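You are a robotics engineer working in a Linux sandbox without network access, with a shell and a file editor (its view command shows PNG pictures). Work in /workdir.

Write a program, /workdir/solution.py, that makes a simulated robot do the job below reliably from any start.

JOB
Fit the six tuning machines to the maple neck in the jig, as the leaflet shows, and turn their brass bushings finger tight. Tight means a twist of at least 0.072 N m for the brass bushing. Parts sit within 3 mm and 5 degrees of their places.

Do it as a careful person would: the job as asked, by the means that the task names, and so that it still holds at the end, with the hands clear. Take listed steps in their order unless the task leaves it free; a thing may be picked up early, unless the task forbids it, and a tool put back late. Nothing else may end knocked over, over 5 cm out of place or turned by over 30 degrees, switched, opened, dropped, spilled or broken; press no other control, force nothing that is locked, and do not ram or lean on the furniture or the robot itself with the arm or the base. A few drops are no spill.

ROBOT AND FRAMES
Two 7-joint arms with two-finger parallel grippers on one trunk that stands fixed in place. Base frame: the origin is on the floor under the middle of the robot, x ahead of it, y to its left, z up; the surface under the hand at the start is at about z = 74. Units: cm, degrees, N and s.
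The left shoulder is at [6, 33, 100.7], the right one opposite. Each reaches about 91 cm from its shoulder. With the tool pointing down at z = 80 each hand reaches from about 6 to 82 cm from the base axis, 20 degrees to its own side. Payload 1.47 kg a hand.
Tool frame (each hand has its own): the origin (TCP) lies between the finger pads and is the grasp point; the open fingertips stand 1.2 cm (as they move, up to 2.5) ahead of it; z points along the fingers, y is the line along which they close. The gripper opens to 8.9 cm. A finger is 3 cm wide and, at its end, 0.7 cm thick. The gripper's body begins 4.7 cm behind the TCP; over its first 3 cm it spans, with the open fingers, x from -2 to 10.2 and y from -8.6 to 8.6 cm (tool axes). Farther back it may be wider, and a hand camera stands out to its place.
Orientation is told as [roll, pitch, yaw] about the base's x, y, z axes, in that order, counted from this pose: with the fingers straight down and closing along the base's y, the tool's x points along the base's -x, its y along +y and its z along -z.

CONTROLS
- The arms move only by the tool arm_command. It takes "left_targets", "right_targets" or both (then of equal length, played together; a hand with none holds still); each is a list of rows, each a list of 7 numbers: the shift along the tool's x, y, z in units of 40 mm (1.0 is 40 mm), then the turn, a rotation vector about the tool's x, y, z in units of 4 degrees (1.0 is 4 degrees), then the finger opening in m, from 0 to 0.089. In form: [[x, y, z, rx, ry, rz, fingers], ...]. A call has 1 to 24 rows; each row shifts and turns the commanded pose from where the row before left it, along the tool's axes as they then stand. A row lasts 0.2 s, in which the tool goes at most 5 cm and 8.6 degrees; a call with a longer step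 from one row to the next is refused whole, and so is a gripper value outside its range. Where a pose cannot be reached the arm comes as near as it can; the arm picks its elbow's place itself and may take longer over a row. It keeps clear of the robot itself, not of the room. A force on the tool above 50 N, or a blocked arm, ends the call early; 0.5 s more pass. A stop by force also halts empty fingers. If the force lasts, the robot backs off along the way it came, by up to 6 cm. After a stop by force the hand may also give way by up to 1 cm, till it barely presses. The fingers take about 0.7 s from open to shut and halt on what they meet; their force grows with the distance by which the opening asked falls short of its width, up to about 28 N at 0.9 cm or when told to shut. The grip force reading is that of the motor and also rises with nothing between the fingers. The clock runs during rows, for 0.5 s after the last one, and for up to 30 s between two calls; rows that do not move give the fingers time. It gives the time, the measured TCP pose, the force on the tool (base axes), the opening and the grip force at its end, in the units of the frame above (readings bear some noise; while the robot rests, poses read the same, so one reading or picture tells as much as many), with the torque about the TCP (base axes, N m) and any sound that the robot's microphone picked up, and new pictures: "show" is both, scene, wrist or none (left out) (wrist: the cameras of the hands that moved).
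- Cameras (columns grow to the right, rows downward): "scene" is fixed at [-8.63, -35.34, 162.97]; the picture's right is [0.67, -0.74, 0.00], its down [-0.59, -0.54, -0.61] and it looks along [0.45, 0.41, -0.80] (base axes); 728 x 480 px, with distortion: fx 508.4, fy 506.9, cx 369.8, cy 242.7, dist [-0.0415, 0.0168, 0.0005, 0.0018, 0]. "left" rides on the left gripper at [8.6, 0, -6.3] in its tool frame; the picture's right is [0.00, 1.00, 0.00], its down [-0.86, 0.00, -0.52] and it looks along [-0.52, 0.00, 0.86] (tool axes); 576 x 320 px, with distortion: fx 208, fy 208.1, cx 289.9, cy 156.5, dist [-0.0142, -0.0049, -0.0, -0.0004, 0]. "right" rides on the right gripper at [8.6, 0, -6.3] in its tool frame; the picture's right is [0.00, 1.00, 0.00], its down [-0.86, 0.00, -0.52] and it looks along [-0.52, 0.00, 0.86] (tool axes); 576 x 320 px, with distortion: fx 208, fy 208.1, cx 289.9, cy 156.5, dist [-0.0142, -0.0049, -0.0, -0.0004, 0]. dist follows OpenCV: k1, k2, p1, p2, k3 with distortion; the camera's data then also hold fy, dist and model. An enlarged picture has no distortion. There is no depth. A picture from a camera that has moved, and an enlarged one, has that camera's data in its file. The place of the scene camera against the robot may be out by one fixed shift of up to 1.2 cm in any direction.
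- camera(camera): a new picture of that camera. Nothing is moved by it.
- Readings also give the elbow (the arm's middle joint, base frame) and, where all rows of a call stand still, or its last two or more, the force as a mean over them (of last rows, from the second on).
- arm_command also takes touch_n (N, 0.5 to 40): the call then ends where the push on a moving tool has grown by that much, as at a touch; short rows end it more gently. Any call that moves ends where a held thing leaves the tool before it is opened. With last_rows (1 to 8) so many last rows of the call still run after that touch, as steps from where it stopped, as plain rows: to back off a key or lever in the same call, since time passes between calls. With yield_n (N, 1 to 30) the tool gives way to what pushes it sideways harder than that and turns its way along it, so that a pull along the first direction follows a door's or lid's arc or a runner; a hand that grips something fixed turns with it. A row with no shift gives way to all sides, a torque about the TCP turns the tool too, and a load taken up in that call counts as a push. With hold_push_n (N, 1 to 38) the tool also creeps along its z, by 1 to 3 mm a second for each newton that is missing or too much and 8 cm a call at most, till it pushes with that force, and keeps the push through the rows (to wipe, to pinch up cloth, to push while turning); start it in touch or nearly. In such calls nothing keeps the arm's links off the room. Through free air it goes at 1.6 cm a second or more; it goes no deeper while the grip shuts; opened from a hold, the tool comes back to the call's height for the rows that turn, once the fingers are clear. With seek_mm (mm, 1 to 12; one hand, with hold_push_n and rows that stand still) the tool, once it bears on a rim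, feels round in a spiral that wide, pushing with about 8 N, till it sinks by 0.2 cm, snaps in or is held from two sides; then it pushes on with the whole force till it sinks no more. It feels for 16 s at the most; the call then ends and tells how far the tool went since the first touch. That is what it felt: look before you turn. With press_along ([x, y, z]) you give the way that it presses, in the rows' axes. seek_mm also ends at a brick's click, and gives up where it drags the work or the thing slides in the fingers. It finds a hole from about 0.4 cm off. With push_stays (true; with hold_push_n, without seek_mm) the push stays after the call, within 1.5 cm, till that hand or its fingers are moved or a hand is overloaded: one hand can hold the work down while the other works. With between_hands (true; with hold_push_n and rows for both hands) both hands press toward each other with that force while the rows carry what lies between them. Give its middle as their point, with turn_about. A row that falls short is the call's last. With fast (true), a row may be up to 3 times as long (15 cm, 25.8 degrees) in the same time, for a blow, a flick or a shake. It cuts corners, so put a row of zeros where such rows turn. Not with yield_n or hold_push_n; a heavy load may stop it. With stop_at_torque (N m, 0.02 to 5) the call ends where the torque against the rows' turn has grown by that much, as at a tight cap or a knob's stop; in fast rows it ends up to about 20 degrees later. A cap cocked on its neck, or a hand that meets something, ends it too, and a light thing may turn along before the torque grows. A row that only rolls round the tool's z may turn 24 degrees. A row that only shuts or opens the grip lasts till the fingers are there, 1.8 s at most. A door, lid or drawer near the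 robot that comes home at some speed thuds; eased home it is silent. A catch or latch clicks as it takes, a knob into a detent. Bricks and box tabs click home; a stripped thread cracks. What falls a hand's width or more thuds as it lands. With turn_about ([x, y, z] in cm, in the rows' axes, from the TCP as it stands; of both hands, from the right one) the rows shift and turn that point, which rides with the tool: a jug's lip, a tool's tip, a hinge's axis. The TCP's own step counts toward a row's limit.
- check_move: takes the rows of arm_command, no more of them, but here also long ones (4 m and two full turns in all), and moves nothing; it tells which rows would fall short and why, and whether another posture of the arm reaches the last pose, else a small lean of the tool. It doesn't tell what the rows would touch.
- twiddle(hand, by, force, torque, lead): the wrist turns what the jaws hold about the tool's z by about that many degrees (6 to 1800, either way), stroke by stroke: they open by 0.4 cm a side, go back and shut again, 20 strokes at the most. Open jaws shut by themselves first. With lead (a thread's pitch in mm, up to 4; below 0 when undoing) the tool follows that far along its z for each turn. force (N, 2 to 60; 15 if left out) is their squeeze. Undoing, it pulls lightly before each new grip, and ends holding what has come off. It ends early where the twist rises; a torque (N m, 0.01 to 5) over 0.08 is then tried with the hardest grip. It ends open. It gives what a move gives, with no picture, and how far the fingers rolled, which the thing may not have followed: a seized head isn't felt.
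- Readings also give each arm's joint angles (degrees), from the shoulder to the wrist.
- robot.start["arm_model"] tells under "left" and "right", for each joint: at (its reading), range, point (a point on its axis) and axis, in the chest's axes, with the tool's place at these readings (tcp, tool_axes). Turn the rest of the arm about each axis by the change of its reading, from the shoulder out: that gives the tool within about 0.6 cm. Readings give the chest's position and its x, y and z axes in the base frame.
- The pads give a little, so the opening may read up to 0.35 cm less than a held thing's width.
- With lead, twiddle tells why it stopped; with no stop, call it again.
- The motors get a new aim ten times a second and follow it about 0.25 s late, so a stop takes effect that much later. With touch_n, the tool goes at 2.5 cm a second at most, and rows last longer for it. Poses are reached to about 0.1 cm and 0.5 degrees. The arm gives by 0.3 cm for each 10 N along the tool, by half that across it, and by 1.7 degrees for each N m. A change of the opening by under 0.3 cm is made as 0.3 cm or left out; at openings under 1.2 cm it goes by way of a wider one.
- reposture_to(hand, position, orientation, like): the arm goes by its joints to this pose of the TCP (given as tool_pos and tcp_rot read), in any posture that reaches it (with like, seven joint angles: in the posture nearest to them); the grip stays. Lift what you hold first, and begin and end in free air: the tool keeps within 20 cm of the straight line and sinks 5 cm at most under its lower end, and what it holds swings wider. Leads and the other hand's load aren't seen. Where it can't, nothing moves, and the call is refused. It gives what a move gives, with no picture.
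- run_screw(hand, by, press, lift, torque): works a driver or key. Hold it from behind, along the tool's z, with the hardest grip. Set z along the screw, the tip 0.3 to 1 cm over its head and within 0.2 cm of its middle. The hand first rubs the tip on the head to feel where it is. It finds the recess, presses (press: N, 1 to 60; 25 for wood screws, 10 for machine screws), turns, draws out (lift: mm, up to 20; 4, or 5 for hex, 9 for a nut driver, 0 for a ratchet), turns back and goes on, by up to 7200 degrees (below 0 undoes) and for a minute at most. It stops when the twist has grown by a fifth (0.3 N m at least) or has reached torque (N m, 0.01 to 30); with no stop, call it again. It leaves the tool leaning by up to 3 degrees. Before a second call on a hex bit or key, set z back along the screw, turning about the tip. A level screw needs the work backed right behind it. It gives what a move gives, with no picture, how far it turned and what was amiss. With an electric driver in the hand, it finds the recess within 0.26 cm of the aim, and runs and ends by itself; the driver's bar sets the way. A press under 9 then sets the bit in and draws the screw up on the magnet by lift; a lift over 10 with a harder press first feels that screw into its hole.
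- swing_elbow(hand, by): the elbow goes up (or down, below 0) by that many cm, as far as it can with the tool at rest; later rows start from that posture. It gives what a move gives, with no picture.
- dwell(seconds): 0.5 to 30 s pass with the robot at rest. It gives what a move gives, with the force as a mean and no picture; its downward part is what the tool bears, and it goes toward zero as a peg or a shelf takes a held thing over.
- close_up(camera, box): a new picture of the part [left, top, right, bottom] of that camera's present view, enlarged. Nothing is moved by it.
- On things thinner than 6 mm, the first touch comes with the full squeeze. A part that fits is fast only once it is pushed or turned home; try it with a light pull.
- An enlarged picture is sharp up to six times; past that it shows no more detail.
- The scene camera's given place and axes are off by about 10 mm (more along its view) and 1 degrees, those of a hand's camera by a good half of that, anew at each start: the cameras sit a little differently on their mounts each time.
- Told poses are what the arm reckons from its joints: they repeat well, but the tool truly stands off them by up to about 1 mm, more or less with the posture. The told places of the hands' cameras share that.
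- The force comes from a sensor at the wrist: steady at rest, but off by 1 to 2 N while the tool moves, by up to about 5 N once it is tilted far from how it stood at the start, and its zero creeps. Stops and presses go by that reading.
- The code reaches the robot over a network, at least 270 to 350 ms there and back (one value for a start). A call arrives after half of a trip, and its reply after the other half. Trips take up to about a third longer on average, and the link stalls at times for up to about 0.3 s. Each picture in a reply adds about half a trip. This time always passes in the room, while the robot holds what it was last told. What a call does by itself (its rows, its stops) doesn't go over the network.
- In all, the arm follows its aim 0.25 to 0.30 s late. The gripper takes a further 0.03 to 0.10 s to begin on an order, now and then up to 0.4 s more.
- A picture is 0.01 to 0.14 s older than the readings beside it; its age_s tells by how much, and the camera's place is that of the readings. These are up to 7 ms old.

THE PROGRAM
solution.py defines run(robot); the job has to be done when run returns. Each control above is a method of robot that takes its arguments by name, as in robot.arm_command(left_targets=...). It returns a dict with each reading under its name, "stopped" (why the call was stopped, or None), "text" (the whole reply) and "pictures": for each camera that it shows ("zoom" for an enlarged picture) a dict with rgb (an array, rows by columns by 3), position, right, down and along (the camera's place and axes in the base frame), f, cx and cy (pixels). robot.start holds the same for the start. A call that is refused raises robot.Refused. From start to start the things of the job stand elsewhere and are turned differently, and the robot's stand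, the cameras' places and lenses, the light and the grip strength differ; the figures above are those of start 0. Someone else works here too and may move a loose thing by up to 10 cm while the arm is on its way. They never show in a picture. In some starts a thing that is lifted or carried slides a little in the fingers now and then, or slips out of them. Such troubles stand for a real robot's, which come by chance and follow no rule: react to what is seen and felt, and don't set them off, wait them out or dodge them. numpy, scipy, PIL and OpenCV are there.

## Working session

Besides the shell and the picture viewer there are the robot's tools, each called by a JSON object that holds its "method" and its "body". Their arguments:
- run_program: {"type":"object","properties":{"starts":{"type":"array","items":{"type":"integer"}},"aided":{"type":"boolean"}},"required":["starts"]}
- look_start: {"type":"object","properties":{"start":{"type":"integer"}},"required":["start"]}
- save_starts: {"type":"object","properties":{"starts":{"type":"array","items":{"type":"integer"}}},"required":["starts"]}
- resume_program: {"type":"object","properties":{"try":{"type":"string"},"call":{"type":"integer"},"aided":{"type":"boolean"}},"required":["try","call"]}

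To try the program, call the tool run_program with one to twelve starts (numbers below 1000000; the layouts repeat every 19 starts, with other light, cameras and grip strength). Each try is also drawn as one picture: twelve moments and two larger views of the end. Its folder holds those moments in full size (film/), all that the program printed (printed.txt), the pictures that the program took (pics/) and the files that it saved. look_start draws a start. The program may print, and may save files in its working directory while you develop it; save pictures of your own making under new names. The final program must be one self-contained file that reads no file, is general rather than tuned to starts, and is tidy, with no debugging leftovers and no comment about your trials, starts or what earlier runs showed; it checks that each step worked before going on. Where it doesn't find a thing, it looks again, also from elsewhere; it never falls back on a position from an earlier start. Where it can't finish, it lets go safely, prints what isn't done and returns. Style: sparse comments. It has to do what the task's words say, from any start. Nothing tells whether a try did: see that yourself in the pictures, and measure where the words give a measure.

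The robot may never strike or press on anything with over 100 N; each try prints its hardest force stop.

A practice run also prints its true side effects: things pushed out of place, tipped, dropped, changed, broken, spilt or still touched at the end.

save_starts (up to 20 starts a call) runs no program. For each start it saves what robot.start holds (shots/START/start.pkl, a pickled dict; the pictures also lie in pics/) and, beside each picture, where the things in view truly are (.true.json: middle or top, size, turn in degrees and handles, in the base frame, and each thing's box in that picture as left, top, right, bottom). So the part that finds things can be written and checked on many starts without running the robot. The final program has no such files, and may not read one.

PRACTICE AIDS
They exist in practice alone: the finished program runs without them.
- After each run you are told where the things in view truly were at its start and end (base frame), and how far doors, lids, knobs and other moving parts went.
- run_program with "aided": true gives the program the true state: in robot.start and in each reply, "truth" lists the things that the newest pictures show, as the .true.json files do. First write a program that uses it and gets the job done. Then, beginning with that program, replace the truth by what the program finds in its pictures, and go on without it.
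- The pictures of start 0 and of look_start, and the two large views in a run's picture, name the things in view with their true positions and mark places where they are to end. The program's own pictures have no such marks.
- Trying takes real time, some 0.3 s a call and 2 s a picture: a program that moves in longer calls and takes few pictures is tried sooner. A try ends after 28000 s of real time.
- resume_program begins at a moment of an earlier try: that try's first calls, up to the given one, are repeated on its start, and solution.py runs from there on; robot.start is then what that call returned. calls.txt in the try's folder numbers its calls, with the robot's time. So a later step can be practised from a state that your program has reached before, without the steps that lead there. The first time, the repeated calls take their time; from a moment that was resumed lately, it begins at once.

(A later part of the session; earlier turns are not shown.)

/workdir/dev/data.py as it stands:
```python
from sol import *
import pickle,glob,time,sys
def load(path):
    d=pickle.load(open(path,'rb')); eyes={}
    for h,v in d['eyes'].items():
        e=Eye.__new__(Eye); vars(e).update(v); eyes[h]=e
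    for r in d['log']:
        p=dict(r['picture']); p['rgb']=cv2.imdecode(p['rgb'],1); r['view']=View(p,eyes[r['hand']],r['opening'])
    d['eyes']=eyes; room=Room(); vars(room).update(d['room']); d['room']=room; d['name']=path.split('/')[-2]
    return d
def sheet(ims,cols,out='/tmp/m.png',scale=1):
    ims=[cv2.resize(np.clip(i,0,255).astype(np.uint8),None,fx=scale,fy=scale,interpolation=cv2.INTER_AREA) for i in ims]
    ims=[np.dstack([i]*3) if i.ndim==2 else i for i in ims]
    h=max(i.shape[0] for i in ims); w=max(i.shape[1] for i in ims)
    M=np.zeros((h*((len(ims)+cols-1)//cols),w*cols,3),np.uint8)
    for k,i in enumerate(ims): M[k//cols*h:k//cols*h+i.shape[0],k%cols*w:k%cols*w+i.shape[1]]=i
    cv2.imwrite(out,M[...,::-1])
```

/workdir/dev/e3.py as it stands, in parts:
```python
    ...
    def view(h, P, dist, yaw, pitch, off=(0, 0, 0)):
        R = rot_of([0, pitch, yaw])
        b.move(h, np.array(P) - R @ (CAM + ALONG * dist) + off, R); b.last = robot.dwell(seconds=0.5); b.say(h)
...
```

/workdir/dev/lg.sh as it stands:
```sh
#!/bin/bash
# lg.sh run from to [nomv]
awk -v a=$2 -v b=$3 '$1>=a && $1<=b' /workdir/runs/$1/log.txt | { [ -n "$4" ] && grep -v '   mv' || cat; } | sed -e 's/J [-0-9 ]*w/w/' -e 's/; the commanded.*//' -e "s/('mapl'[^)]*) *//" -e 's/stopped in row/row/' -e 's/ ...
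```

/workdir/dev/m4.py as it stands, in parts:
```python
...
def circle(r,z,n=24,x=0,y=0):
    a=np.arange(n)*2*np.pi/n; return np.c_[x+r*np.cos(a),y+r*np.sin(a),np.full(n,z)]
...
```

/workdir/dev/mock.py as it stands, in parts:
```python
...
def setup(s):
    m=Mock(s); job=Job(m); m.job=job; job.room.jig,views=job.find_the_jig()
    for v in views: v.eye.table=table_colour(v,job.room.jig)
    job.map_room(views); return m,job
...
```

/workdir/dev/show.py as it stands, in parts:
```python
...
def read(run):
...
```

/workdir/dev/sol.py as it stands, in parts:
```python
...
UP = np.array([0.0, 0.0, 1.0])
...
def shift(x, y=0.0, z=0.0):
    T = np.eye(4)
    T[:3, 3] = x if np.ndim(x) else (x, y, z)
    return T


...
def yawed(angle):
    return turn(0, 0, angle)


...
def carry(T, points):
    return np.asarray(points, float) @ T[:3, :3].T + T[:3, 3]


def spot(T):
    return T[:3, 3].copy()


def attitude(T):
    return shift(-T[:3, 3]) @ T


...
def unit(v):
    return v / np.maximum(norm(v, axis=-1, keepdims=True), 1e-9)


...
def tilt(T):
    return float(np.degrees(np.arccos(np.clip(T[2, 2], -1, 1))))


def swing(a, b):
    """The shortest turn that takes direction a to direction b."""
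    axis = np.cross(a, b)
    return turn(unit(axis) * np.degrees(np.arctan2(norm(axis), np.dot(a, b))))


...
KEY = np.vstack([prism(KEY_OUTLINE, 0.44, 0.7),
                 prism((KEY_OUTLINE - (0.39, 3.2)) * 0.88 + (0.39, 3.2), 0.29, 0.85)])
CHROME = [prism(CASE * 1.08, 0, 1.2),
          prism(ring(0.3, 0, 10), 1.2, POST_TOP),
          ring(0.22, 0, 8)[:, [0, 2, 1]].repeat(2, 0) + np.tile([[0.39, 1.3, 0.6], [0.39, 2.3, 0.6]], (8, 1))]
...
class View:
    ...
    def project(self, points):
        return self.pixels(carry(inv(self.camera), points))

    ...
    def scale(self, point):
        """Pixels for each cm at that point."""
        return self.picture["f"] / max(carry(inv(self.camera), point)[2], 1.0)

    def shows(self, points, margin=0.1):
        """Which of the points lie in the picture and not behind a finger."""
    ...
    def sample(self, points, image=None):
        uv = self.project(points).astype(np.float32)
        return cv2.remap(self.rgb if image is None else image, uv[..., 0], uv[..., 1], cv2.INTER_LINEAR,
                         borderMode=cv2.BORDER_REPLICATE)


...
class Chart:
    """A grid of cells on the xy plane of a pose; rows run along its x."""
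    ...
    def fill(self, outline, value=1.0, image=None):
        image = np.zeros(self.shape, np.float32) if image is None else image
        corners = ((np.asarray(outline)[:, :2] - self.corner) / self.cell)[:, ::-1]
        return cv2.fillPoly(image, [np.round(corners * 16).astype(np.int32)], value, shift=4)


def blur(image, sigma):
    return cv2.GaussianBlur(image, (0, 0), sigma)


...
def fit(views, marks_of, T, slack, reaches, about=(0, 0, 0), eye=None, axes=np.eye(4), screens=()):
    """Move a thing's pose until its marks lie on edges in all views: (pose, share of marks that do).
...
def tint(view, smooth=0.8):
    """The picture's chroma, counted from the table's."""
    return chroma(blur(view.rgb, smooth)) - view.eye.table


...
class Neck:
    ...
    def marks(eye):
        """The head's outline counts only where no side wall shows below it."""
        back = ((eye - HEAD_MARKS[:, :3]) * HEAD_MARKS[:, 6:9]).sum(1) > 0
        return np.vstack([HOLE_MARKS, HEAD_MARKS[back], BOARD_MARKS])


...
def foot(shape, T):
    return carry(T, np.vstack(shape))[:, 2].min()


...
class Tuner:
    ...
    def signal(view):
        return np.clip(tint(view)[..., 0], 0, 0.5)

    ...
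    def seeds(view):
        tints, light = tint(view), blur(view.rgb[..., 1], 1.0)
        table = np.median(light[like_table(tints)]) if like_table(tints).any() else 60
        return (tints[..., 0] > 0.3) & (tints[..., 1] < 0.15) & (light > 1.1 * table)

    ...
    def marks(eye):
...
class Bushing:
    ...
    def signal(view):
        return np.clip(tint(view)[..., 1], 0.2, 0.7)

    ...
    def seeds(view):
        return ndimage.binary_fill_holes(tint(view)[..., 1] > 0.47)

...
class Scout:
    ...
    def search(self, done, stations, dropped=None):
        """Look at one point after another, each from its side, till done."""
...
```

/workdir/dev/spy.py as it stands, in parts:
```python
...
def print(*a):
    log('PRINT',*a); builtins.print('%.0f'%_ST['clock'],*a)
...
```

View /workdir/runs/026_start193/film.png

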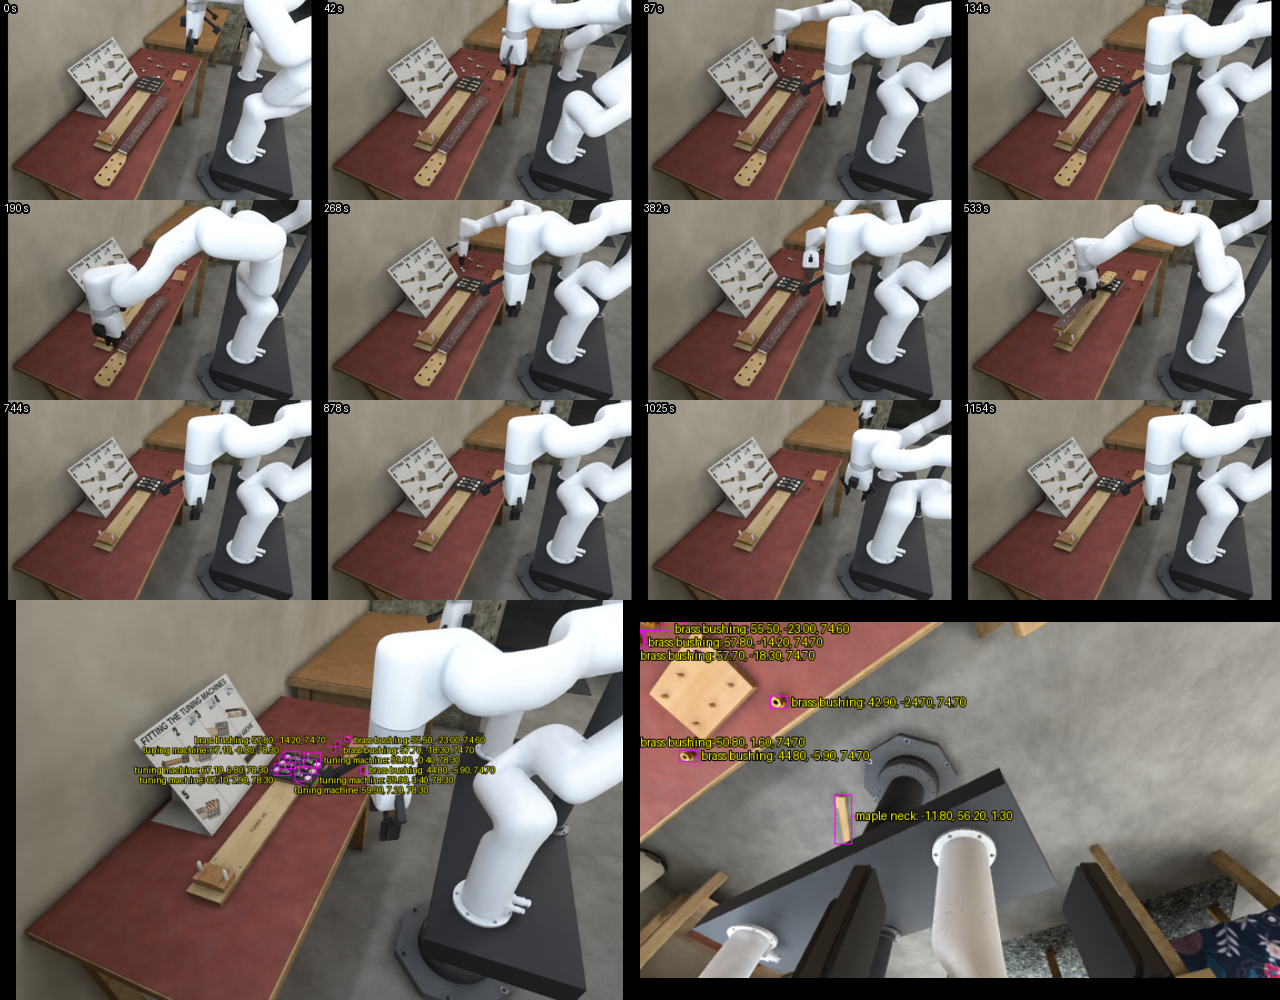

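```bash
cd /workdir && dev/lg.sh 026_start217 272 300 nomv | grep -v truth; dev/lg.sh 026_start217 418 442 | grep -v truth;  dev/lg.sh 026_start217 442 680 nomv | grep -v truth | grep -v "pic.*search"; grep truth runs/026_start217/log.txt | tail -1 | cut -c1-300
```

```text
 276 pic 43 inspect
 276 identify tuning machine [42, 43] 0.97 [32.65 4.6 74.05] y-93.2 t0.1 foot 74.04
 279 pic 44 pick
 279 fit pick [44] 0.00 [32.65 4.6 74. ] y-93.2 t0.0 d [0. 0. 0.] [0. 0. 0.]
 279 PRINT a tuning machine has moved; trying again
 283 STEP fit_tuner (1,) call 140 real 201
 286 pic 45 inspect
 290 pic 46 inspect
 290 identify tuning machine [45, 46] 0.00 None 
 290 PRINT a tuning machine is not where it was; trying again
 290 STEP fit_tuner (1,) call 144 real 208
 298 pic 47 search
 419 mv r [ 38.52 -19.94 85.63] [-110.1 0. 0. ] u48 w 1.8 F [-0.1, -0.3, 0.0] M [0.03, -0.03, 0.0] miss [ 0.07 0.01 -0.13] 
 419 pic 69 inspect
 419 identify tuning machine [68, 69] 0.97 [ 36.79 -20.88 74.08] y-118.5 t0.2 foot 74.07
 421 mv r [ 36.82 -20.88 81.66] [-118.3 -0.1 -0.1] u40 w 1.8 F [-0.3, 0.0, -0.4] M [0.0, -0.05, 0.01] miss [ 0.03 -0. 0.03] 
 421 pic 70 pick
 421 fit pick [70] 0.97 [ 36.78 -20.94 74. ] y-118.1 t0.0 d [-0.01 -0.05 0. ] [-0. -0. 0.4]
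 423 mv r [ 36.76 -20.9 80.97] [-118.2 -0.1 -0.1] u40 w 1.8 F [-0.3, -0.2, -0.2] M [0.01, -0.05, 0.0] miss [-0.02 0.04 0.04] 
 425 mv r [ 36.76 -20.91 78.56] [-118.2 -0.1 -0.1] u40 w 1.8 F [-0.1, -0.2, 0.1] M [0.01, -0.02, -0.01] miss [-0.02 0.03 -0.07] 
 426 mv r [ 36.76 -20.9 78.57] [-118.2 -0.1 -0.1] u40 w 0.55 F [0.0, -0.1, 0.2] M [-0.02, -0.01, 0.0] miss [-0.01 0.02 -0.03] 
 428 mv r [ 36.7 -20.94 82.79] [-118.2 -0.1 -0.1] u40 w 0.55 F [-0.2, -0.1, -0.5] M [0.01, -0.03, 0.0] miss [-0.06 -0.03 0.01] 
 431 mv r [42.1 -2.11 84.62] [157.5 -0.1 -0.1] u-63 w 0.0 F [-0.3, -0.5, -0.3] M [0.06, -0.05, 0.0] miss [ -4.36 -15.22 -1.35] ['row 12 (right hand): the held thing left the tool
 431 PRINT the tuning machine slipped out of the fingers; trying again
 432 mv r [42.11 -2.12 84.64] [157.6 0. -0.1] u-63 w 1.8 F [-0.2, -0.3, -0.3] M [0.04, -0.03, 0.0] miss [ 0.01 -0.01 0.02] 
 433 mv r [42.11 -2.12 84.64] [157.6 0. -0.1] u-63 w 2.29 F [-0.1, -0.5, -0.2] M [0.07, -0.01, 0.0] miss [ 0. -0. 0.01] 
 434 mv r [42.07 -2.16 85.5 ] [157.6 0. -0.2] u-63 w 2.29 F [-0.3, 0.0, -0.1] M [-0.02, -0.05, -0.01] miss [-0.04 -0.04 0. ] 
 434 STEP fit_tuner (4,) call 230 real 327
 437 mv r [41.38 -4.97 85.76] [90. 0. 0.1] u-128 w 2.29 F [-0.3, -0.2, 0.1] M [0.02, -0.05, 0.01] miss [ 0. -0.02 -0. ] 
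 437 pic 71 inspect
 441 mv r [43.12 -3.44 85.8 ] [170.1 -0.1 0.3] u-49 w 2.29 F [-0.3, -0.1, 0.0] M [0.01, -0.05, 0.01] miss [0.03 0.1 0.04] 
 441 pic 72 inspect
 441 identify tuning machine [71, 72] 0.22 [42.19 -5.72 77.26] y-115.4 t138.3 foot 74.04
 441 PRINT a tuning machine is not where it was; trying again
 441 STEP fit_tuner (4,) call 234 real 335
 468 pic 77 inspect
 471 pic 78 inspect
 471 identify tuning machine [77, 78] 0.93 [ 29.61 -20.75 74.02] y27.3 t0.2 foot 74.02
 474 pic 79 pick
 474 fit pick [79] 0.96 [ 29.59 -20.77 74. ] y27.0 t0.0 d [-0.01 -0.01 0. ] [ 0. -0. -0.3]
 484 pic 80 fit_tuner
 484 fit gauge [80] 0.98 [46.42 13.05 81.47] y89.0 t0.3 d [-0.1 -0. -0. ] [0.3 0.1 0.7]
 488 pic 81 fit_tuner
 488 fit gauge [81] 0.98 [46.48 13.21 77.42] y90.0 t0.4 d [ 0. -0. -0.] [ 0.1 0.1 -0.1]
 488 fit sight_jig [81] 0.94 [48.56 13.17 74. ] y0.0 t0.0 d [-0.01 0.04 -0. ] [ 0. -0. 0.1]
 493 pic 82 fit_tuner
 493 fit gauge [82] 0.98 [46.51 13.19 77.47] y90.0 t0.1 d [ 0. -0. -0.] [ 0.1 0. -0. ]
 493 fit sight_jig [82] 0.94 [48.55 13.14 74. ] y0.0 t0.0 d [-0.01 0.01 -0. ] [ 0. -0. 0.1]
 508 pic 83 fit_tuner
 508 fit sight_jig [83] 0.96 [48.54 13.16 74. ] y0.1 t0.0 d [-0.02 0.02 -0. ] [ 0. -0. 0.2]
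 508 fit seated [83] 0.96 [46.38 13.16 76.39] y88.6 t0.6 d [-0.05 0.03 0. ] [ 0.6 0.2 -1.5]
 508 STEP fit_tuner (5,) call 271 real 386
 544 pic 91 inspect
 548 pic 92 inspect
 548 identify tuning machine [91, 92] 0.41 [42.69 -8.23 77.6 ] y168.1 t136.3 foot 74.23
 548 PRINT a tuning machine is not where it was; trying again
 552 STEP fit_tuner (5,) call 293 real 420
 568 pic 95 inspect
 572 pic 96 inspect
 572 identify tuning machine [95, 96] 0.31 [43.65 -6.6 74.79] y-103.0 t89.1 foot 73.54
 572 PRINT a tuning machine is not where it was; trying again
 576 STEP fit_tuner (5,) call 304 real 438
 598 pic 99 inspect
 602 pic 100 inspect
 602 identify tuning machine [99, 100] 0.48 [42.36 -7.25 72.63] y76.7 t87.0 foot 71.58
 602 PRINT a tuning machine is not where it was; trying again
 602 STEP fit_tuner (5,) call 315 real 457
 622 pic 103 inspect
 625 pic 104 inspect
 625 identify tuning machine [103, 104] 0.30 [43.54 -6.49 74.85] y-110.4 t89.2 foot 73.47
 625 PRINT a tuning machine is not where it was; trying again
 630 STEP fit_tuner (5,) call 326 real 475
 652 pic 107 inspect
 655 pic 108 inspect
 655 identify tuning machine [107, 108] 0.49 [42.41 -7.16 72.74] y77.5 t85.0 foot 71.71
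 655 PRINT a tuning machine is not where it was; trying again
 655 STEP fit_tuner (5,) call 337 real 493
 674 pic 111 inspect
 678 pic 112 inspect
 678 identify tuning machine [111, 112] 0.43 [42.6 -6.5 74.58] y-83.3 t90.9 foot 73.49
 678 PRINT a tuning machine is not where it was; trying again
 493   truth ('tuni', [45.0, 13.5, 79.4], 91.0, 1)
```

```bash
cd /workdir && python dev/show.py 026_start217 -71,-72,91,92,95,96,99,100 1.0 2
```

```text
(no output)
```

View /tmp/m.png

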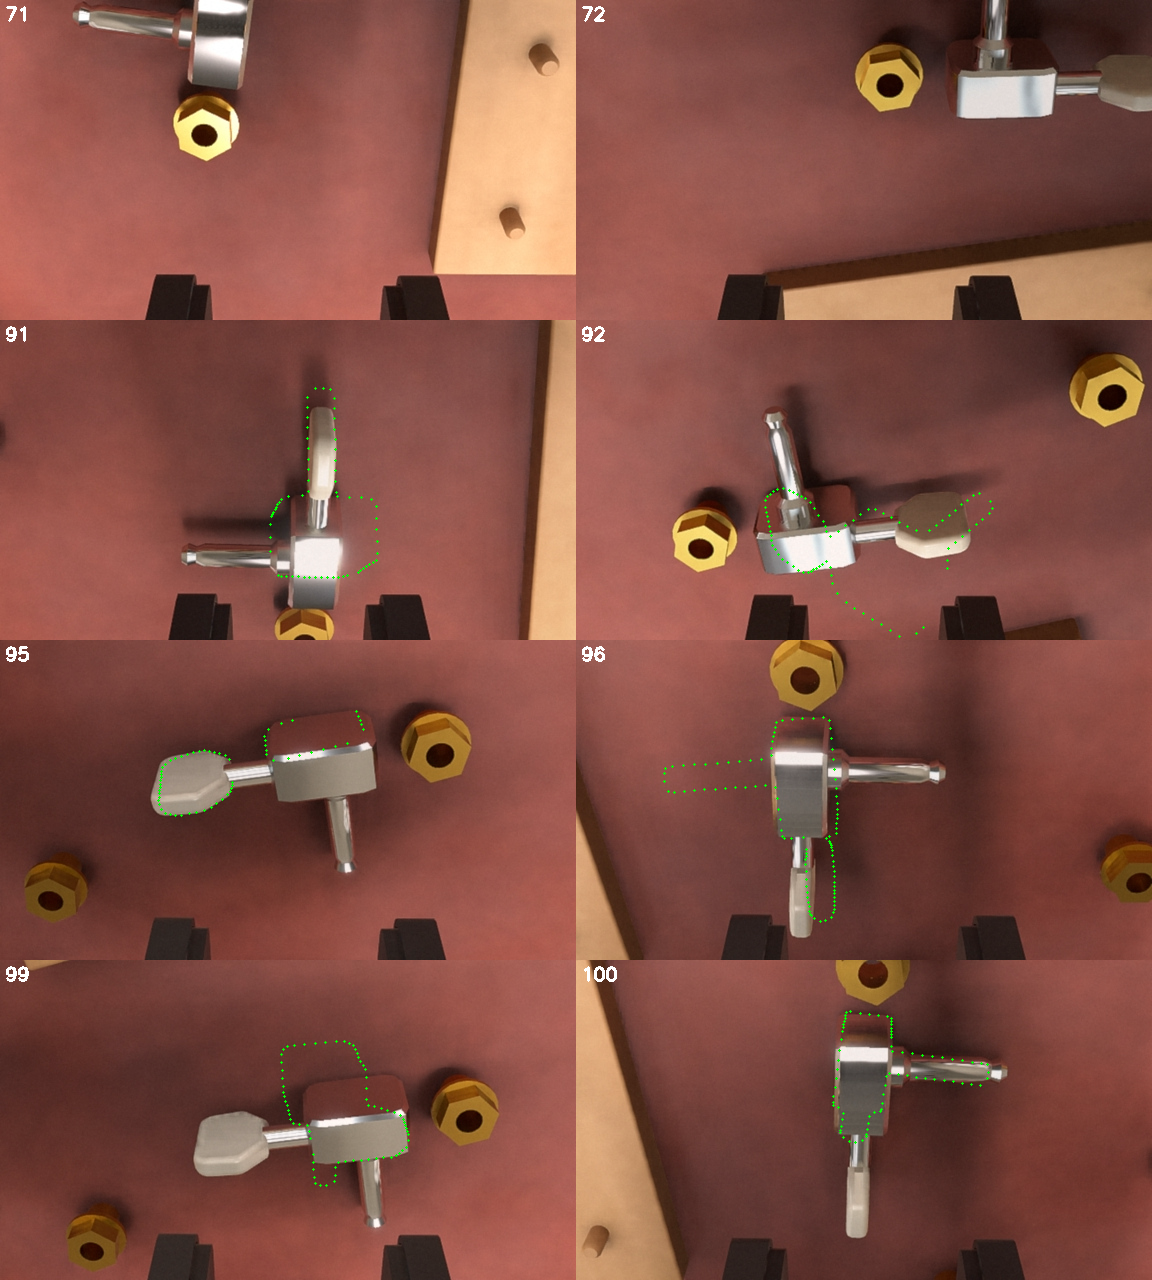

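```bash
cd /workdir && cat > dev/t15.py <<'E'
from show import *
np.set_printoptions(suppress=True,precision=2,linewidth=200)
P,F=read('026_start217')
for n in (91,92):
    print([t for t in P[n]['truth'] if t['name'][0]=='t' and t['tilt']>20][:1])
ims=[]
for n in (91,92,95,96,103,104):
    v=P[n]['view']; t=tint(v)
    ims+=[v.rgb,np.clip(t[...,0],-0.1,0.6)*400+40,Tuner.seeds(v)*255.]
sheet(ims,3,scale=0.8)
print([(n,P[n]['who'][-1]) for n in P if n>70])
E
cd dev && python t15.py | cut -c1-900
```

```text
[{'name': 'tuning machine', 'centre': [44.1, -8.1, 75.2], 'size': [2.5, 5.0, 3.8], 'yaw': -57.0, 'tilt': 90, 'foot_top_z': [74.0, 76.5]}]
[{'name': 'tuning machine', 'centre': [44.1, -8.1, 75.2], 'size': [2.5, 5.0, 3.8], 'yaw': -57.0, 'tilt': 90, 'foot_top_z': [74.0, 76.5]}]
[(71, 'inspect'), (72, 'inspect'), (73, 'search'), (74, 'search'), (75, 'search'), (76, 'search'), (77, 'inspect'), (78, 'inspect'), (79, 'pick'), (80, 'fit_tuner'), (81, 'fit_tuner'), (82, 'fit_tuner'), (83, 'fit_tuner'), (84, 'search'), (85, 'search'), (86, 'search'), (87, 'search'), (88, 'search'), (89, 'search'), (90, 'search'), (91, 'inspect'), (92, 'inspect'), (93, 'search'), (94, 'search'), (95, 'inspect'), (96, 'inspect'), (97, 'search'), (98, 'search'), (99, 'inspect'), (100, 'inspect'), (101, 'search'), (102, 'search'), (103, 'inspect'), (104, 'inspect'), (105, 'search'), (106, 'search'), (107, 'inspect'), (108, 'inspect'), (109, 'search'), (110, 'search'), (111, 'inspect'), (112, 'inspect'), (113, 'search'), (114, 'search'), (115, 'inspect'), (116, 'inspect'), (117, 'search'), (118, 'search'), (119, 'search'), (120, 'search'), (121, 'inspect'), (122, 'inspect'), (123, 'search'
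```

View /tmp/m.png

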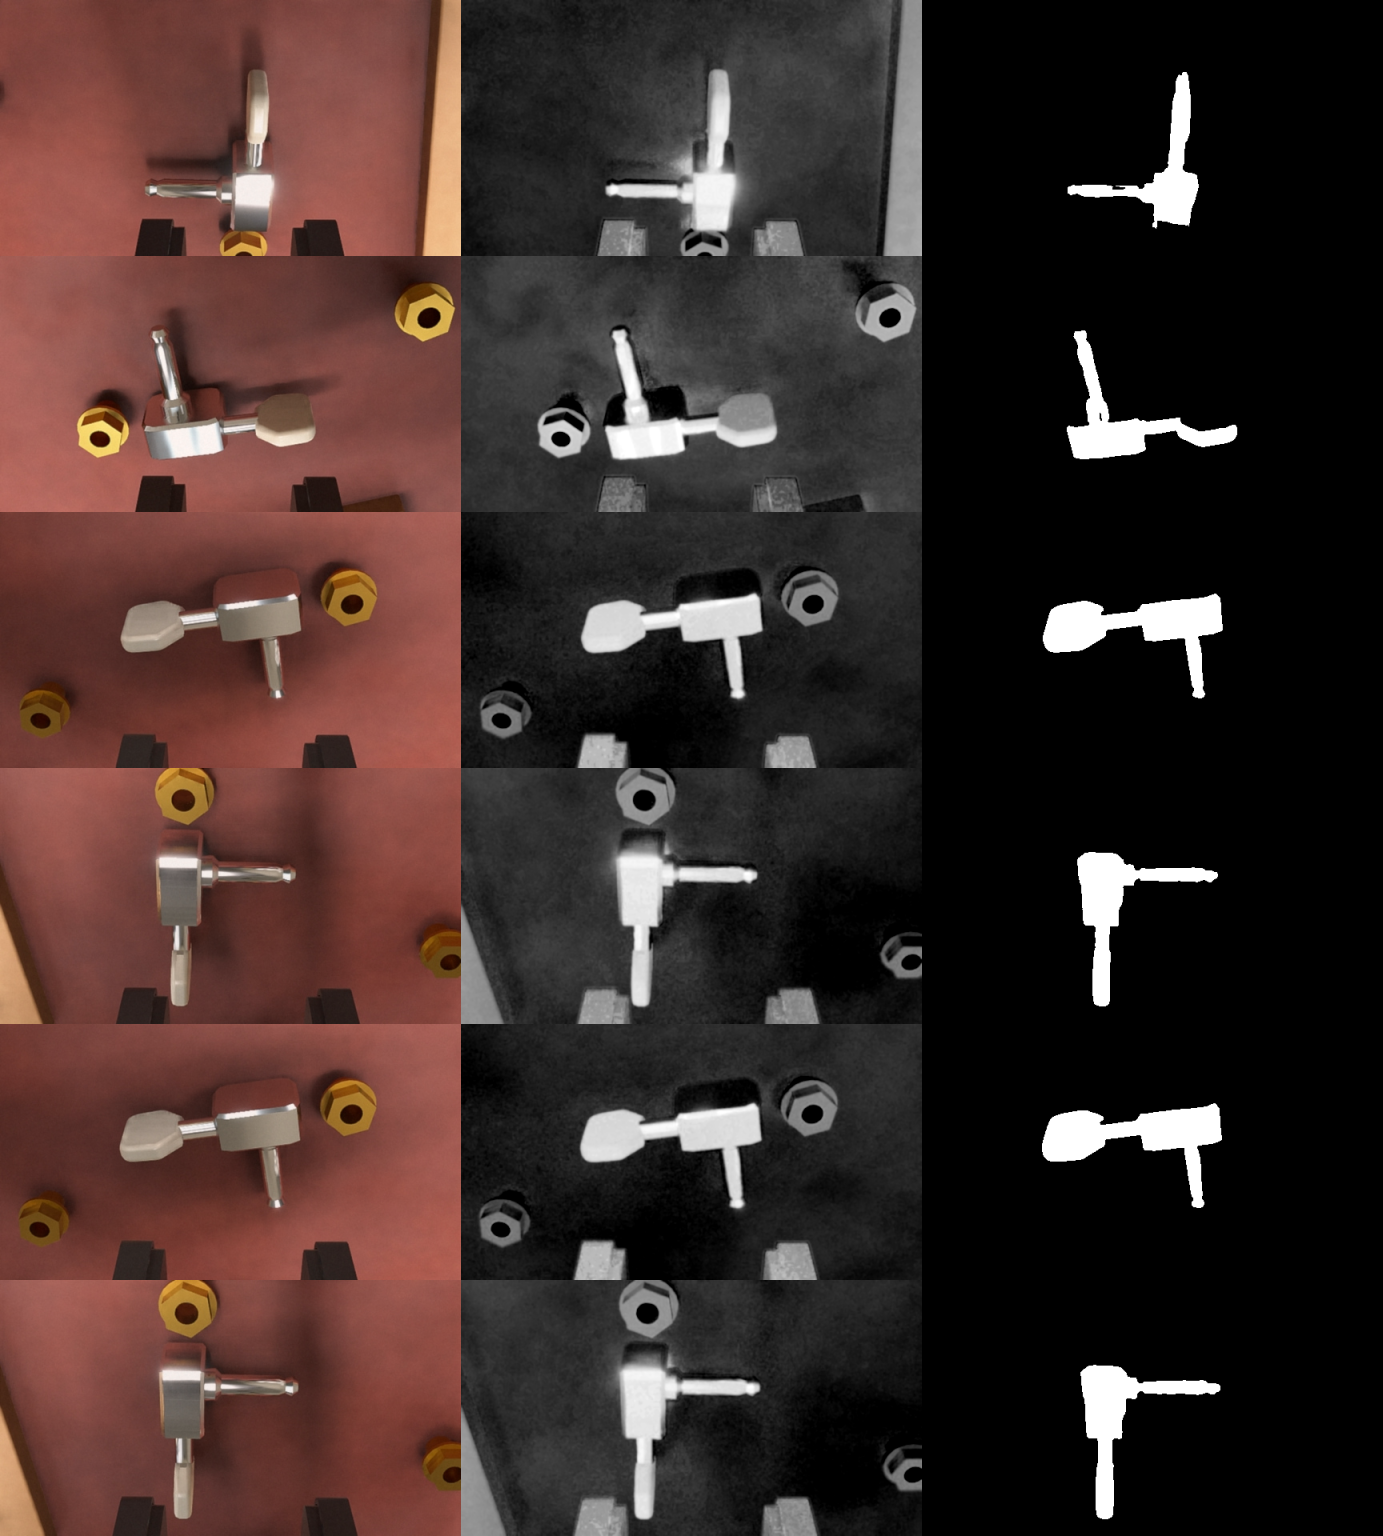

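```bash
cd /workdir && cat > dev/n1.py <<'E'
from show import *
np.set_printoptions(suppress=True,precision=2,linewidth=200)
def correlation(laid, seen, pattern, area):
    def slide(a, b):
        return cv2.filter2D(a, -1, b, borderType=cv2.BORDER_CONSTANT)
    laid, pattern = (laid - laid[seen > 0].mean()) * seen, pattern * area
    count = np.maximum(slide(seen, area), 1)
    s, t = slide(laid, area), slide(seen, pattern)
    spread = (np.maximum(slide(laid ** 2, area) - s * s / count, 0.003 * count)
              * np.maximum(slide(seen, pattern ** 2) - t * t / count, 0.003 * count))
    return (slide(laid, pattern) - s * t / count) / np.sqrt(spread) * np.sqrt(count / area.sum())
def paint(T):
    case, post, stem = (carry(T, solid) for solid in CHROME)
    top = case[case[:, 2] > case[:, 2].max() - 0.6]
    return [(case, 0.15), (stem, 0.7), (top, 0.9), (carry(T, KEY), 1.0), (post, 0.9-0.45*T[2,2]**2)]
def matches(view, kind, turns, point, reach, known=()):
    eye = spot(view.camera)
    distance, look, cell = norm(eye - point), swing(UP, unit(eye - point)), 4 / 24
    stamp = Chart(look, (-4, 4 + 1e-6), (-4, 4 + 1e-6), cell)
    chart = Chart(shift(point) @ look, (-4 - reach, 4 + reach), (-4 - reach, 4 + reach), cell)
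    laid, seen = view.sample(chart.points, blur(kind.signal(view),0.4*cell*view.scale(point))), view.shows(chart.points, 0.2).astype(np.float32)
    within = norm(chart.local, axis=-1) <= reach
    scores, rays = [], []
    for T in turns:
        pattern = np.zeros(stamp.shape, np.float32)
        for solid, tone in paint(T):
            local = (solid-carry(T,kind.middle)) @ look[:3,:3]
            flat = (local[:, :2] * distance / (distance - local[:, 2:])).astype(np.float32)
            stamp.fill(cv2.convexHull(flat)[:, 0], tone, pattern)
        score = within*correlation(laid, seen, blur(pattern, 0.7), (cv2.dilate(pattern, np.ones((7, 7))) > 0).astype(np.float32))
        at = np.unravel_index(score.argmax(), score.shape)
        scores.append(score[at]); rays.append(unit(chart.points[at] - eye))
    return np.array(scores), np.array(rays)
def crossing(eyes,rays):
    across=np.eye(3)-rays[:,:,None]*rays[:,None,:]
    p=np.linalg.solve(across.sum(0),np.einsum('kij,kj->i',across,eyes))
    return p,max(norm(a@(p-e)) for a,e in zip(across,eyes))
if __name__=='__main__':
  P,F=read('026_start217'); ims=[]
  for a in (91,95,99,103,107):
    views=[P[a]['view'],P[a+1]['view']]; t0=time.time()
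    turns=[yawed(y)@attitude(r) for r in Tuner.rests for y in range(0,360,10)]
    point=np.array([43.5,-7.5,75])
    res=[matches(v,Tuner,turns,point,3) for v in views]; eyes=np.array([spot(v.camera) for v in views])
    sc=sum(r[0] for r in res)/2
    out=[]
    for k in np.argsort(-sc)[:5]:
        p,miss=crossing(eyes,np.array([r[1][k] for r in res]))
        T=shift(p)@turns[k]@shift(-Tuner.middle)
        Q,share=fit(views,Tuner.marks,T,[0.5,0.5,0.5,8,8,12],[0.35,0.25,0.15,0.1,0.06],Tuner.middle)
        print(a,k//36,k%36*10,'%.2f'%sc[k],p,'miss %.2f'%miss,'share %.2f'%share,spot(Q),'tilt %.1f foot %.2f'%(tilt(Q),foot(Tuner.shape,Q)),Q[2,:3]); out.append((share,Q))
    print(time.time()-t0)
    Q=max(out,key=lambda o:o[0])[1]
    if a in(91,95):
      for v in views:
        u=v.project(carry(Q,Tuner.middle)).astype(int); im=cv2.resize(v.rgb,None,fx=2.2,fy=2.2,interpolation=cv2.INTER_CUBIC).clip(0,255).astype(np.uint8)
        m=Tuner.marks(carry(inv(Q),spot(v.camera)))
        for q in v.project(carry(Q,m[:,:3])): cv2.circle(im,tuple(np.round((q+0.5)*2.2-0.5).astype(int)),1,(0,255,0),-1)
        ims.append(im[50:700,250:1000])
  sheet(ims,2)
E
cd dev && python n1.py
```

```text
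91 2 170 0.75 [43.51 -7.85 75.4 ] miss 0.08 share 0.87 [42.39 -6.37 75.01] tilt 91.4 foot 74.01 [ 1.   -0.   -0.02]
91 6 180 0.72 [43.29 -7.75 75.18] miss 0.07 share 0.86 [42.39 -6.37 75.01] tilt 91.4 foot 74.01 [ 1.   -0.   -0.02]
91 2 180 0.68 [43.31 -7.88 75.28] miss 0.01 share 0.87 [42.38 -6.37 75.  ] tilt 91.3 foot 74.00 [ 1.    0.   -0.02]
91 6 190 0.64 [43.18 -7.82 75.12] miss 0.03 share 0.86 [42.38 -6.37 75.01] tilt 91.4 foot 74.01 [ 1.   -0.   -0.02]
91 4 340 0.62 [42.72 -7.09 75.26] miss 0.72 share 0.28 [43.19 -5.74 74.31] tilt 101.7 foot 73.05 [-0.08  0.98 -0.2 ]
3.9895386695861816
95 2 170 0.85 [43.36 -7.78 75.24] miss 0.03 share 0.76 [42.39 -6.4  74.91] tilt 90.3 foot 73.91 [ 1.    0.04 -0.01]
95 2 180 0.75 [43.36 -7.94 75.27] miss 0.02 share 0.76 [42.39 -6.4  74.91] tilt 90.2 foot 73.91 [ 1.    0.04 -0.  ]
95 6 180 0.74 [43.19 -7.78 75.23] miss 0.02 share 0.76 [42.39 -6.4  74.92] tilt 90.4 foot 73.91 [ 1.    0.04 -0.01]
95 6 190 0.74 [43.18 -7.95 75.26] miss 0.01 share 0.76 [42.39 -6.4  74.91] tilt 90.4 foot 73.90 [ 1.    0.04 -0.01]
95 3 80 0.68 [ 43.41 -10.01  71.53] miss 0.83 share 0.26 [42.17 -9.86 69.73] tilt 85.6 foot 68.71 [-0.05  1.    0.08]
4.127675294876099
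99 2 170 0.84 [43.35 -7.76 75.55] miss 0.01 share 0.84 [42.43 -6.38 74.96] tilt 89.2 foot 73.98 [1.   0.02 0.01]
99 2 180 0.80 [43.32 -7.82 75.36] miss 0.05 share 0.81 [42.43 -6.38 74.96] tilt 89.2 foot 73.98 [1.   0.02 0.01]
99 6 180 0.77 [43.35 -7.78 75.22] miss 0.03 share 0.80 [42.43 -6.38 74.97] tilt 89.3 foot 73.99 [1.   0.02 0.01]
99 6 190 0.76 [43.14 -7.82 75.34] miss 0.06 share 0.81 [42.43 -6.37 75.  ] tilt 89.5 foot 74.02 [1.   0.01 0.01]
99 3 80 0.71 [43.78 -9.9  71.22] miss 0.91 share 0.22 [42.42 -9.38 70.49] tilt 91.8 foot 69.37 [ 0.14  0.99 -0.03]
3.8762543201446533
103 2 170 0.85 [43.36 -7.77 75.24] miss 0.03 share 0.82 [42.38 -6.41 74.91] tilt 90.6 foot 73.91 [ 1.    0.03 -0.01]
103 6 180 0.76 [43.31 -7.84 75.05] miss 0.03 share 0.81 [42.38 -6.41 74.92] tilt 90.6 foot 73.91 [ 1.    0.03 -0.01]
103 2 180 0.75 [43.36 -7.94 75.27] miss 0.02 share 0.82 [42.38 -6.41 74.91] tilt 90.6 foot 73.90 [ 1.    0.03 -0.01]
103 6 190 0.74 [43.18 -7.94 75.26] miss 0.01 share 0.82 [42.38 -6.41 74.92] tilt 90.7 foot 73.91 [ 1.    0.03 -0.01]
103 3 70 0.68 [ 43.61 -10.1   71.08] miss 0.90 share 0.21 [42.27 -9.67 70.33] tilt 90.5 foot 69.31 [-0.04  1.   -0.01]
4.041183710098267
107 2 170 0.84 [43.35 -7.76 75.54] miss 0.01 share 0.85 [42.42 -6.39 74.94] tilt 89.5 foot 73.95 [1.   0.02 0.01]
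107 2 180 0.80 [43.32 -7.82 75.36] miss 0.04 share 0.85 [42.42 -6.39 74.94] tilt 89.5 foot 73.95 [1.   0.02 0.01]
107 6 180 0.77 [43.32 -7.85 75.03] miss 0.03 share 0.83 [42.42 -6.39 74.94] tilt 89.6 foot 73.95 [1.   0.02 0.01]
107 6 190 0.75 [43.14 -7.83 75.34] miss 0.06 share 0.84 [42.42 -6.39 74.95] tilt 89.6 foot 73.96 [1.   0.02 0.01]
107 3 80 0.72 [43.78 -9.9  71.22] miss 0.90 share 0.22 [42.22 -9.3  70.68] tilt 97.1 foot 69.46 [ 0.16  0.98 -0.12]
3.82281494140625
```

View /tmp/m.png

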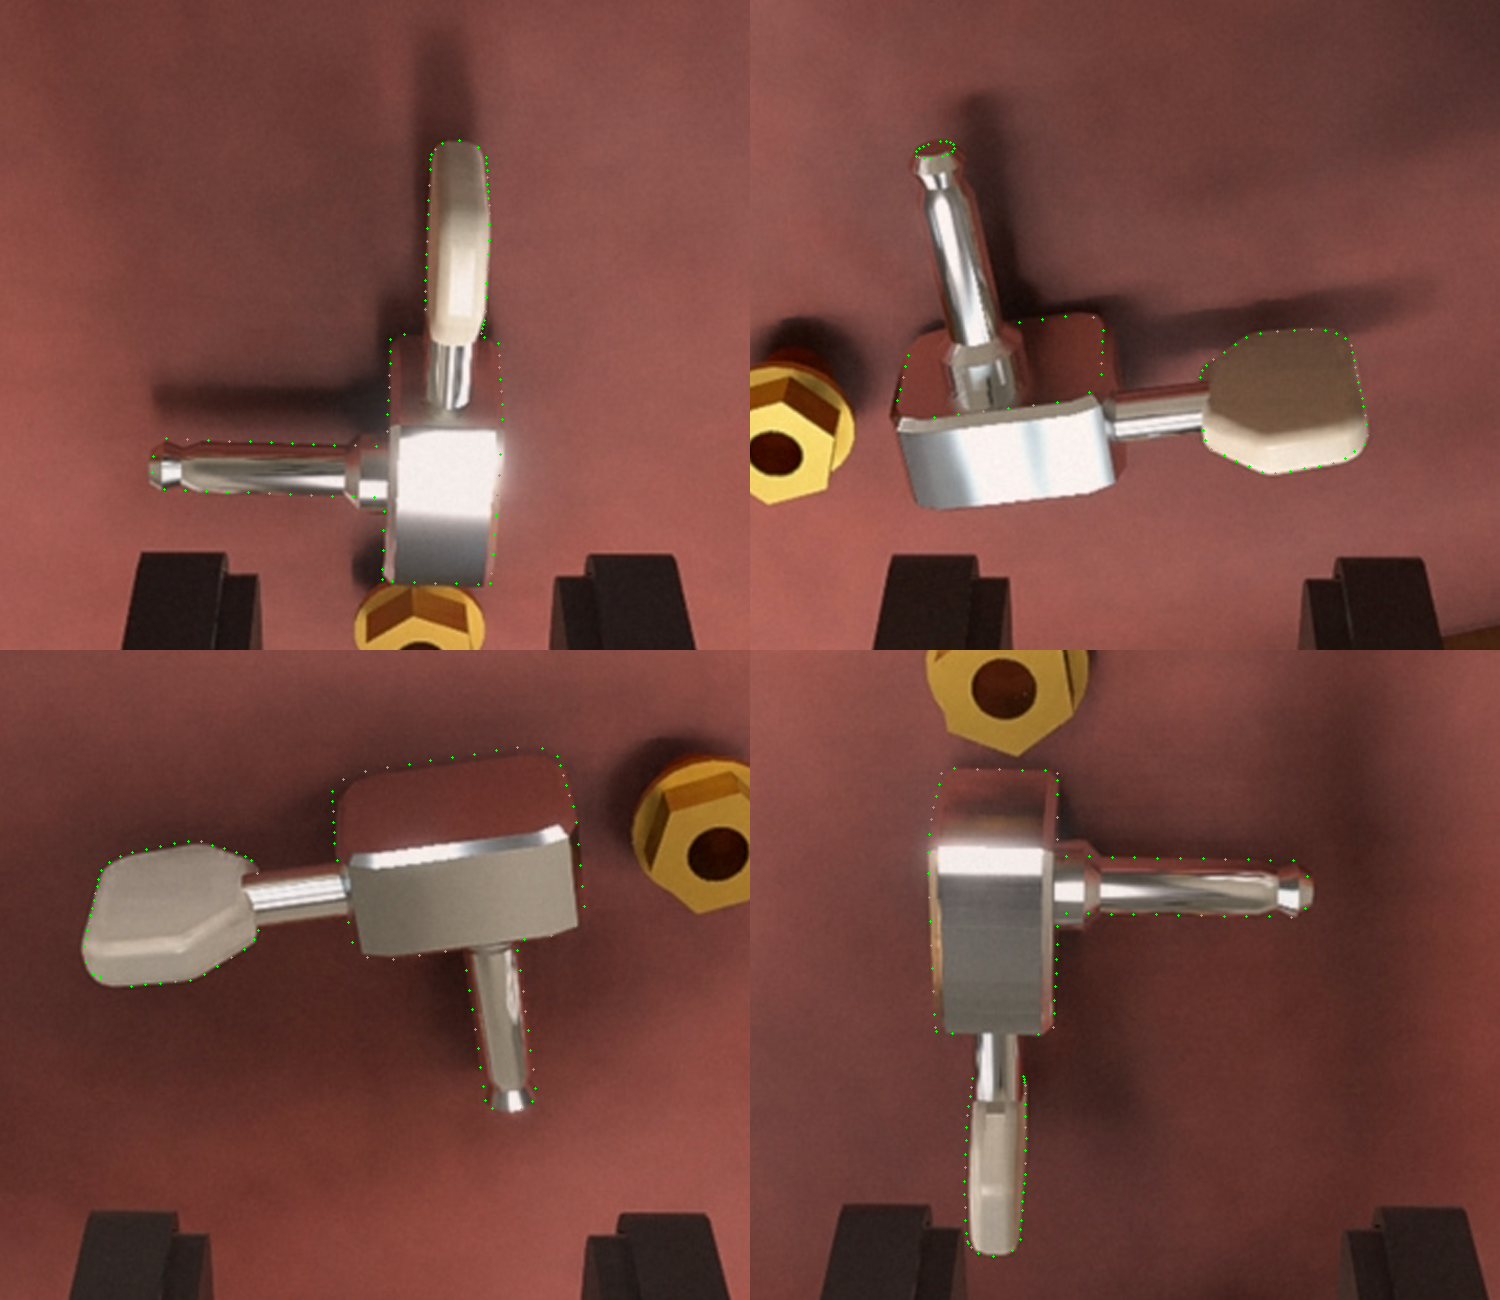

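```bash
cd /workdir && for r in runs/02[456]_start*; do echo == $r; grep "   mv" $r/log.txt | python -c "
import sys,re
for l in sys.stdin:
    m=re.search(r'mv (\w) \[(.*?)\].* J (.*?) w ([\d.]+)',l); p=[float(x) for x in m[2].split()]; w=float(m[4]); J=[int(x) for x in m[3].split()]
    if 0.4<w<1.7 and (p[2]>90 or abs(J[2])>45 or abs(J[4])>70): print(l[:110].rstrip())
" | head -12; done; cd dev; python - <<'E'
from mock import *
for s in range(19):
    m,job=setup(s); print(s,spot(job.room.jig)[:2].round(),np.round(job.room.edges),end=' | ')
E
```

```text
== runs/024_start190
 419    mv l [ 25.3  -32.55  82.94] [95.   0.   0.1] u-11 J 50 61 47 60 -41 74 6 w 0.55 F [-0.3, 0.2, -0.6] M
 422    mv l [41.46 -0.73 86.21] [89.9 -0.1 -0.1] u-46 J -19 27 67 120 -31 54 -24 w 0.55 F [-0.2, -0.2, -0.2]
 424    mv l [41.53 -0.8  85.73] [89.4  0.5  0. ] u-48 J -18 27 66 120 -32 52 -25 w 0.55 F [-0.4, 0.0, -0.1] M
 426    mv l [41.34 -0.83 82.19] [89.4  0.5 -0.3] u-47 J -14 30 61 122 -36 48 -22 w 0.55 F [-0.3, 0.2, -0.5] M
 428    mv l [41.42 -0.73 82.  ] [89.4  0.6 -0.3] u-47 J -14 30 61 122 -36 48 -22 w 0.55 F [-0.2, 0.1, -0.3] M
 430    mv l [41.42 -0.74 81.55] [89.4  0.5 -0.3] u-47 J -14 31 60 122 -37 47 -21 w 0.55 F [-0.7, 0.6, 0.6] M
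 432    mv l [41.4  -0.85 82.15] [89.4  0.6 -0.4] u-47 J -14 30 61 122 -36 48 -22 w 0.55 F [-0.2, 0.2, -0.2] M
 433    mv l [41.44 -0.74 82.03] [89.4  1.  -0.1] u-48 J -15 30 61 122 -36 47 -22 w 0.55 F [-0.3, 0.0, -0.5] M
 436    mv l [41.45 -0.67 81.52] [89.4  0.8  0.3] u-48 J -14 31 60 122 -36 47 -22 w 0.55 F [-0.4, 0.7, 0.4] M
 437    mv l [41.41 -0.55 81.98] [91.5  1.  -0.3] u-46 J -14 30 61 122 -36 47 -20 w 0.55 F [-0.5, 0.0, -0.2] M
 440    mv l [41.42 -0.67 81.1 ] [92.   0.9 -0.2] u-45 J -13 31 59 122 -37 46 -19 w 0.55 F [-0.5, 0.3, 0.7] M
1040    mv r [41.55  3.15 84.64] [-82.6   0.1   0. ] u52 J -2 24 51 117 -25 50 -35 w 1.51 F [0.3, -0.6, 0.6] M
== runs/024_start191
1133    mv l [45.43 -0.4  91.98] [-113.7   55.9    0.3] u141 J -75 -60 111 89 1 83 106 w 1.51 F [0.8, 0.3, 0.1
1135    mv l [45.51 -0.46 78.88] [-113.8   55.9    0.4] u149 J -79 -70 120 89 7 74 114 w 1.51 F [0.7, 0.4, 0.2
1138    mv l [45.55 -0.39 76.79] [-113.9   56.     0.3] u150 J -80 -72 121 89 8 73 114 w 1.48 F [0.5, 0.3, -0.
1180    mv r [47.03 -0.07 78.89] [-34.2  56.1   0.6] u148 J -16 64 52 86 2 75 -119 w 1.44 F [2.0, 2.0, 1.7] M
1183    mv r [47.04 -0.09 77.09] [-35.   56.2  -0.2] u148 J -15 66 50 86 2 74 -120 w 1.44 F [2.4, 2.3, 2.3] M
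== runs/025_start198
 654    mv r [50.56 16.99 81.77] [-23.6  -0.1  -0.2] u108 J 22 59 46 67 -42 70 -89 w 1.19 F [0.0, -0.8, 0.0] M
== runs/025_start207
 824    mv r [ 36.86 -24.19  76.95] [-115.2   -0.1    0.1] u48 J -39 -4 56 159 8 23 -55 w 1.48 F [-0.7, -0.1,
 825    mv r [ 36.88 -24.09  81.23] [-115.2   -0.1    0.1] u48 J -33 -17 53 158 24 36 -66 w 1.48 F [-0.8, -0.1
 827    mv r [ 33.98 -21.94 103.  ] [-110.1    0.    -0.1] u48 J -23 -44 32 137 22 83 -71 w 1.48 F [-0.5, 0.0,
 829    mv r [ 34.03 -21.98 102.95] [-110.     0.1    0.1] u49 J 23 -35 -1 138 -1 77 -48 w 1.48 F [-0.6, -0.1,
== runs/026_start193
 220    mv r [65.77  6.66 86.02] [-90.   14.7  -0.1] u67 J 1 68 63 58 -47 70 -42 w 0.56 F [0.3, 0.6, -0.3] M [
 221    mv r [65.79  6.62 85.67] [-90.2  15.2  -0.3] u68 J 1 68 64 58 -47 70 -42 w 0.56 F [0.2, 0.6, 0.3] M [-
 224    mv r [65.81  6.6  82.15] [-90.2  15.2  -0.3] u69 J 0 72 64 60 -50 67 -41 w 0.56 F [0.1, 0.7, -0.2] M [
 226    mv r [65.61  6.71 82.05] [-90.3  15.    0. ] u68 J 0 71 63 61 -50 66 -40 w 0.56 F [0.6, 0.3, -0.2] M [
 228    mv r [65.69  6.63 81.37] [-90.3  15.    0. ] u69 J 0 72 63 61 -50 65 -40 w 0.56 F [-0.2, -0.1, 0.1] M
 229    mv r [65.65  6.75 82.06] [-90.3  15.    0. ] u68 J 0 71 63 61 -50 66 -40 w 0.56 F [0.3, 0.3, 0.0] M [-
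 231    mv r [65.52  6.68 81.99] [-90.1  15.2   0.5] u69 J -1 71 63 62 -50 65 -40 w 0.56 F [0.3, 0.8, -0.1] M
 234    mv r [65.58  6.62 81.06] [-89.7  15.5   0.3] u70 J -1 72 63 62 -50 64 -41 w 0.56 F [-1.4, -3.1, 5.9] M
== runs/026_start217
0 [43.  4.] [-13.  32. -54.  71.] | 1 [53. 14.] [-23.  30. -51.  70.] | 2 [48.  9.] [-16.  31. -52.  72.] | 3 [64.  4.] [-24.  30. -52.  73.] | 4 [58.  3.] [-23.  33. -52.  71.] | 5 [48.  3.] [-23.  32. -52.  70.] | 6 [44. -7.] [-18.  31. -52.  70.] | 7 [48. 13.] [-22.  32. -52.  71.] | 8 [48. 13.] [-22.  32. -52.  72.] | 9 [43. 12.] [-18.  31. -52.  71.] | 10 [53. -2.] [-22.  31. -52.  67.] | 11 [48. -1.] [-22.  31. -52.  70.] | 12 [57. -2.] [-22.  33. -52.  70.] | 13 [54.  3.] [-24.  30. -52.  70.] | 14 [53.  8.] [-22.  32. -52.  70.] | 15 [49.  3.] [-23.  30. -51.  70.] | 16 [49. -1.] [-19.  31. -52.  70.] | 17 [54.  3.] [-24.  30. -54.  70.] | 18 [49. -3.] [-20.  31. -52.  72.] | 
```

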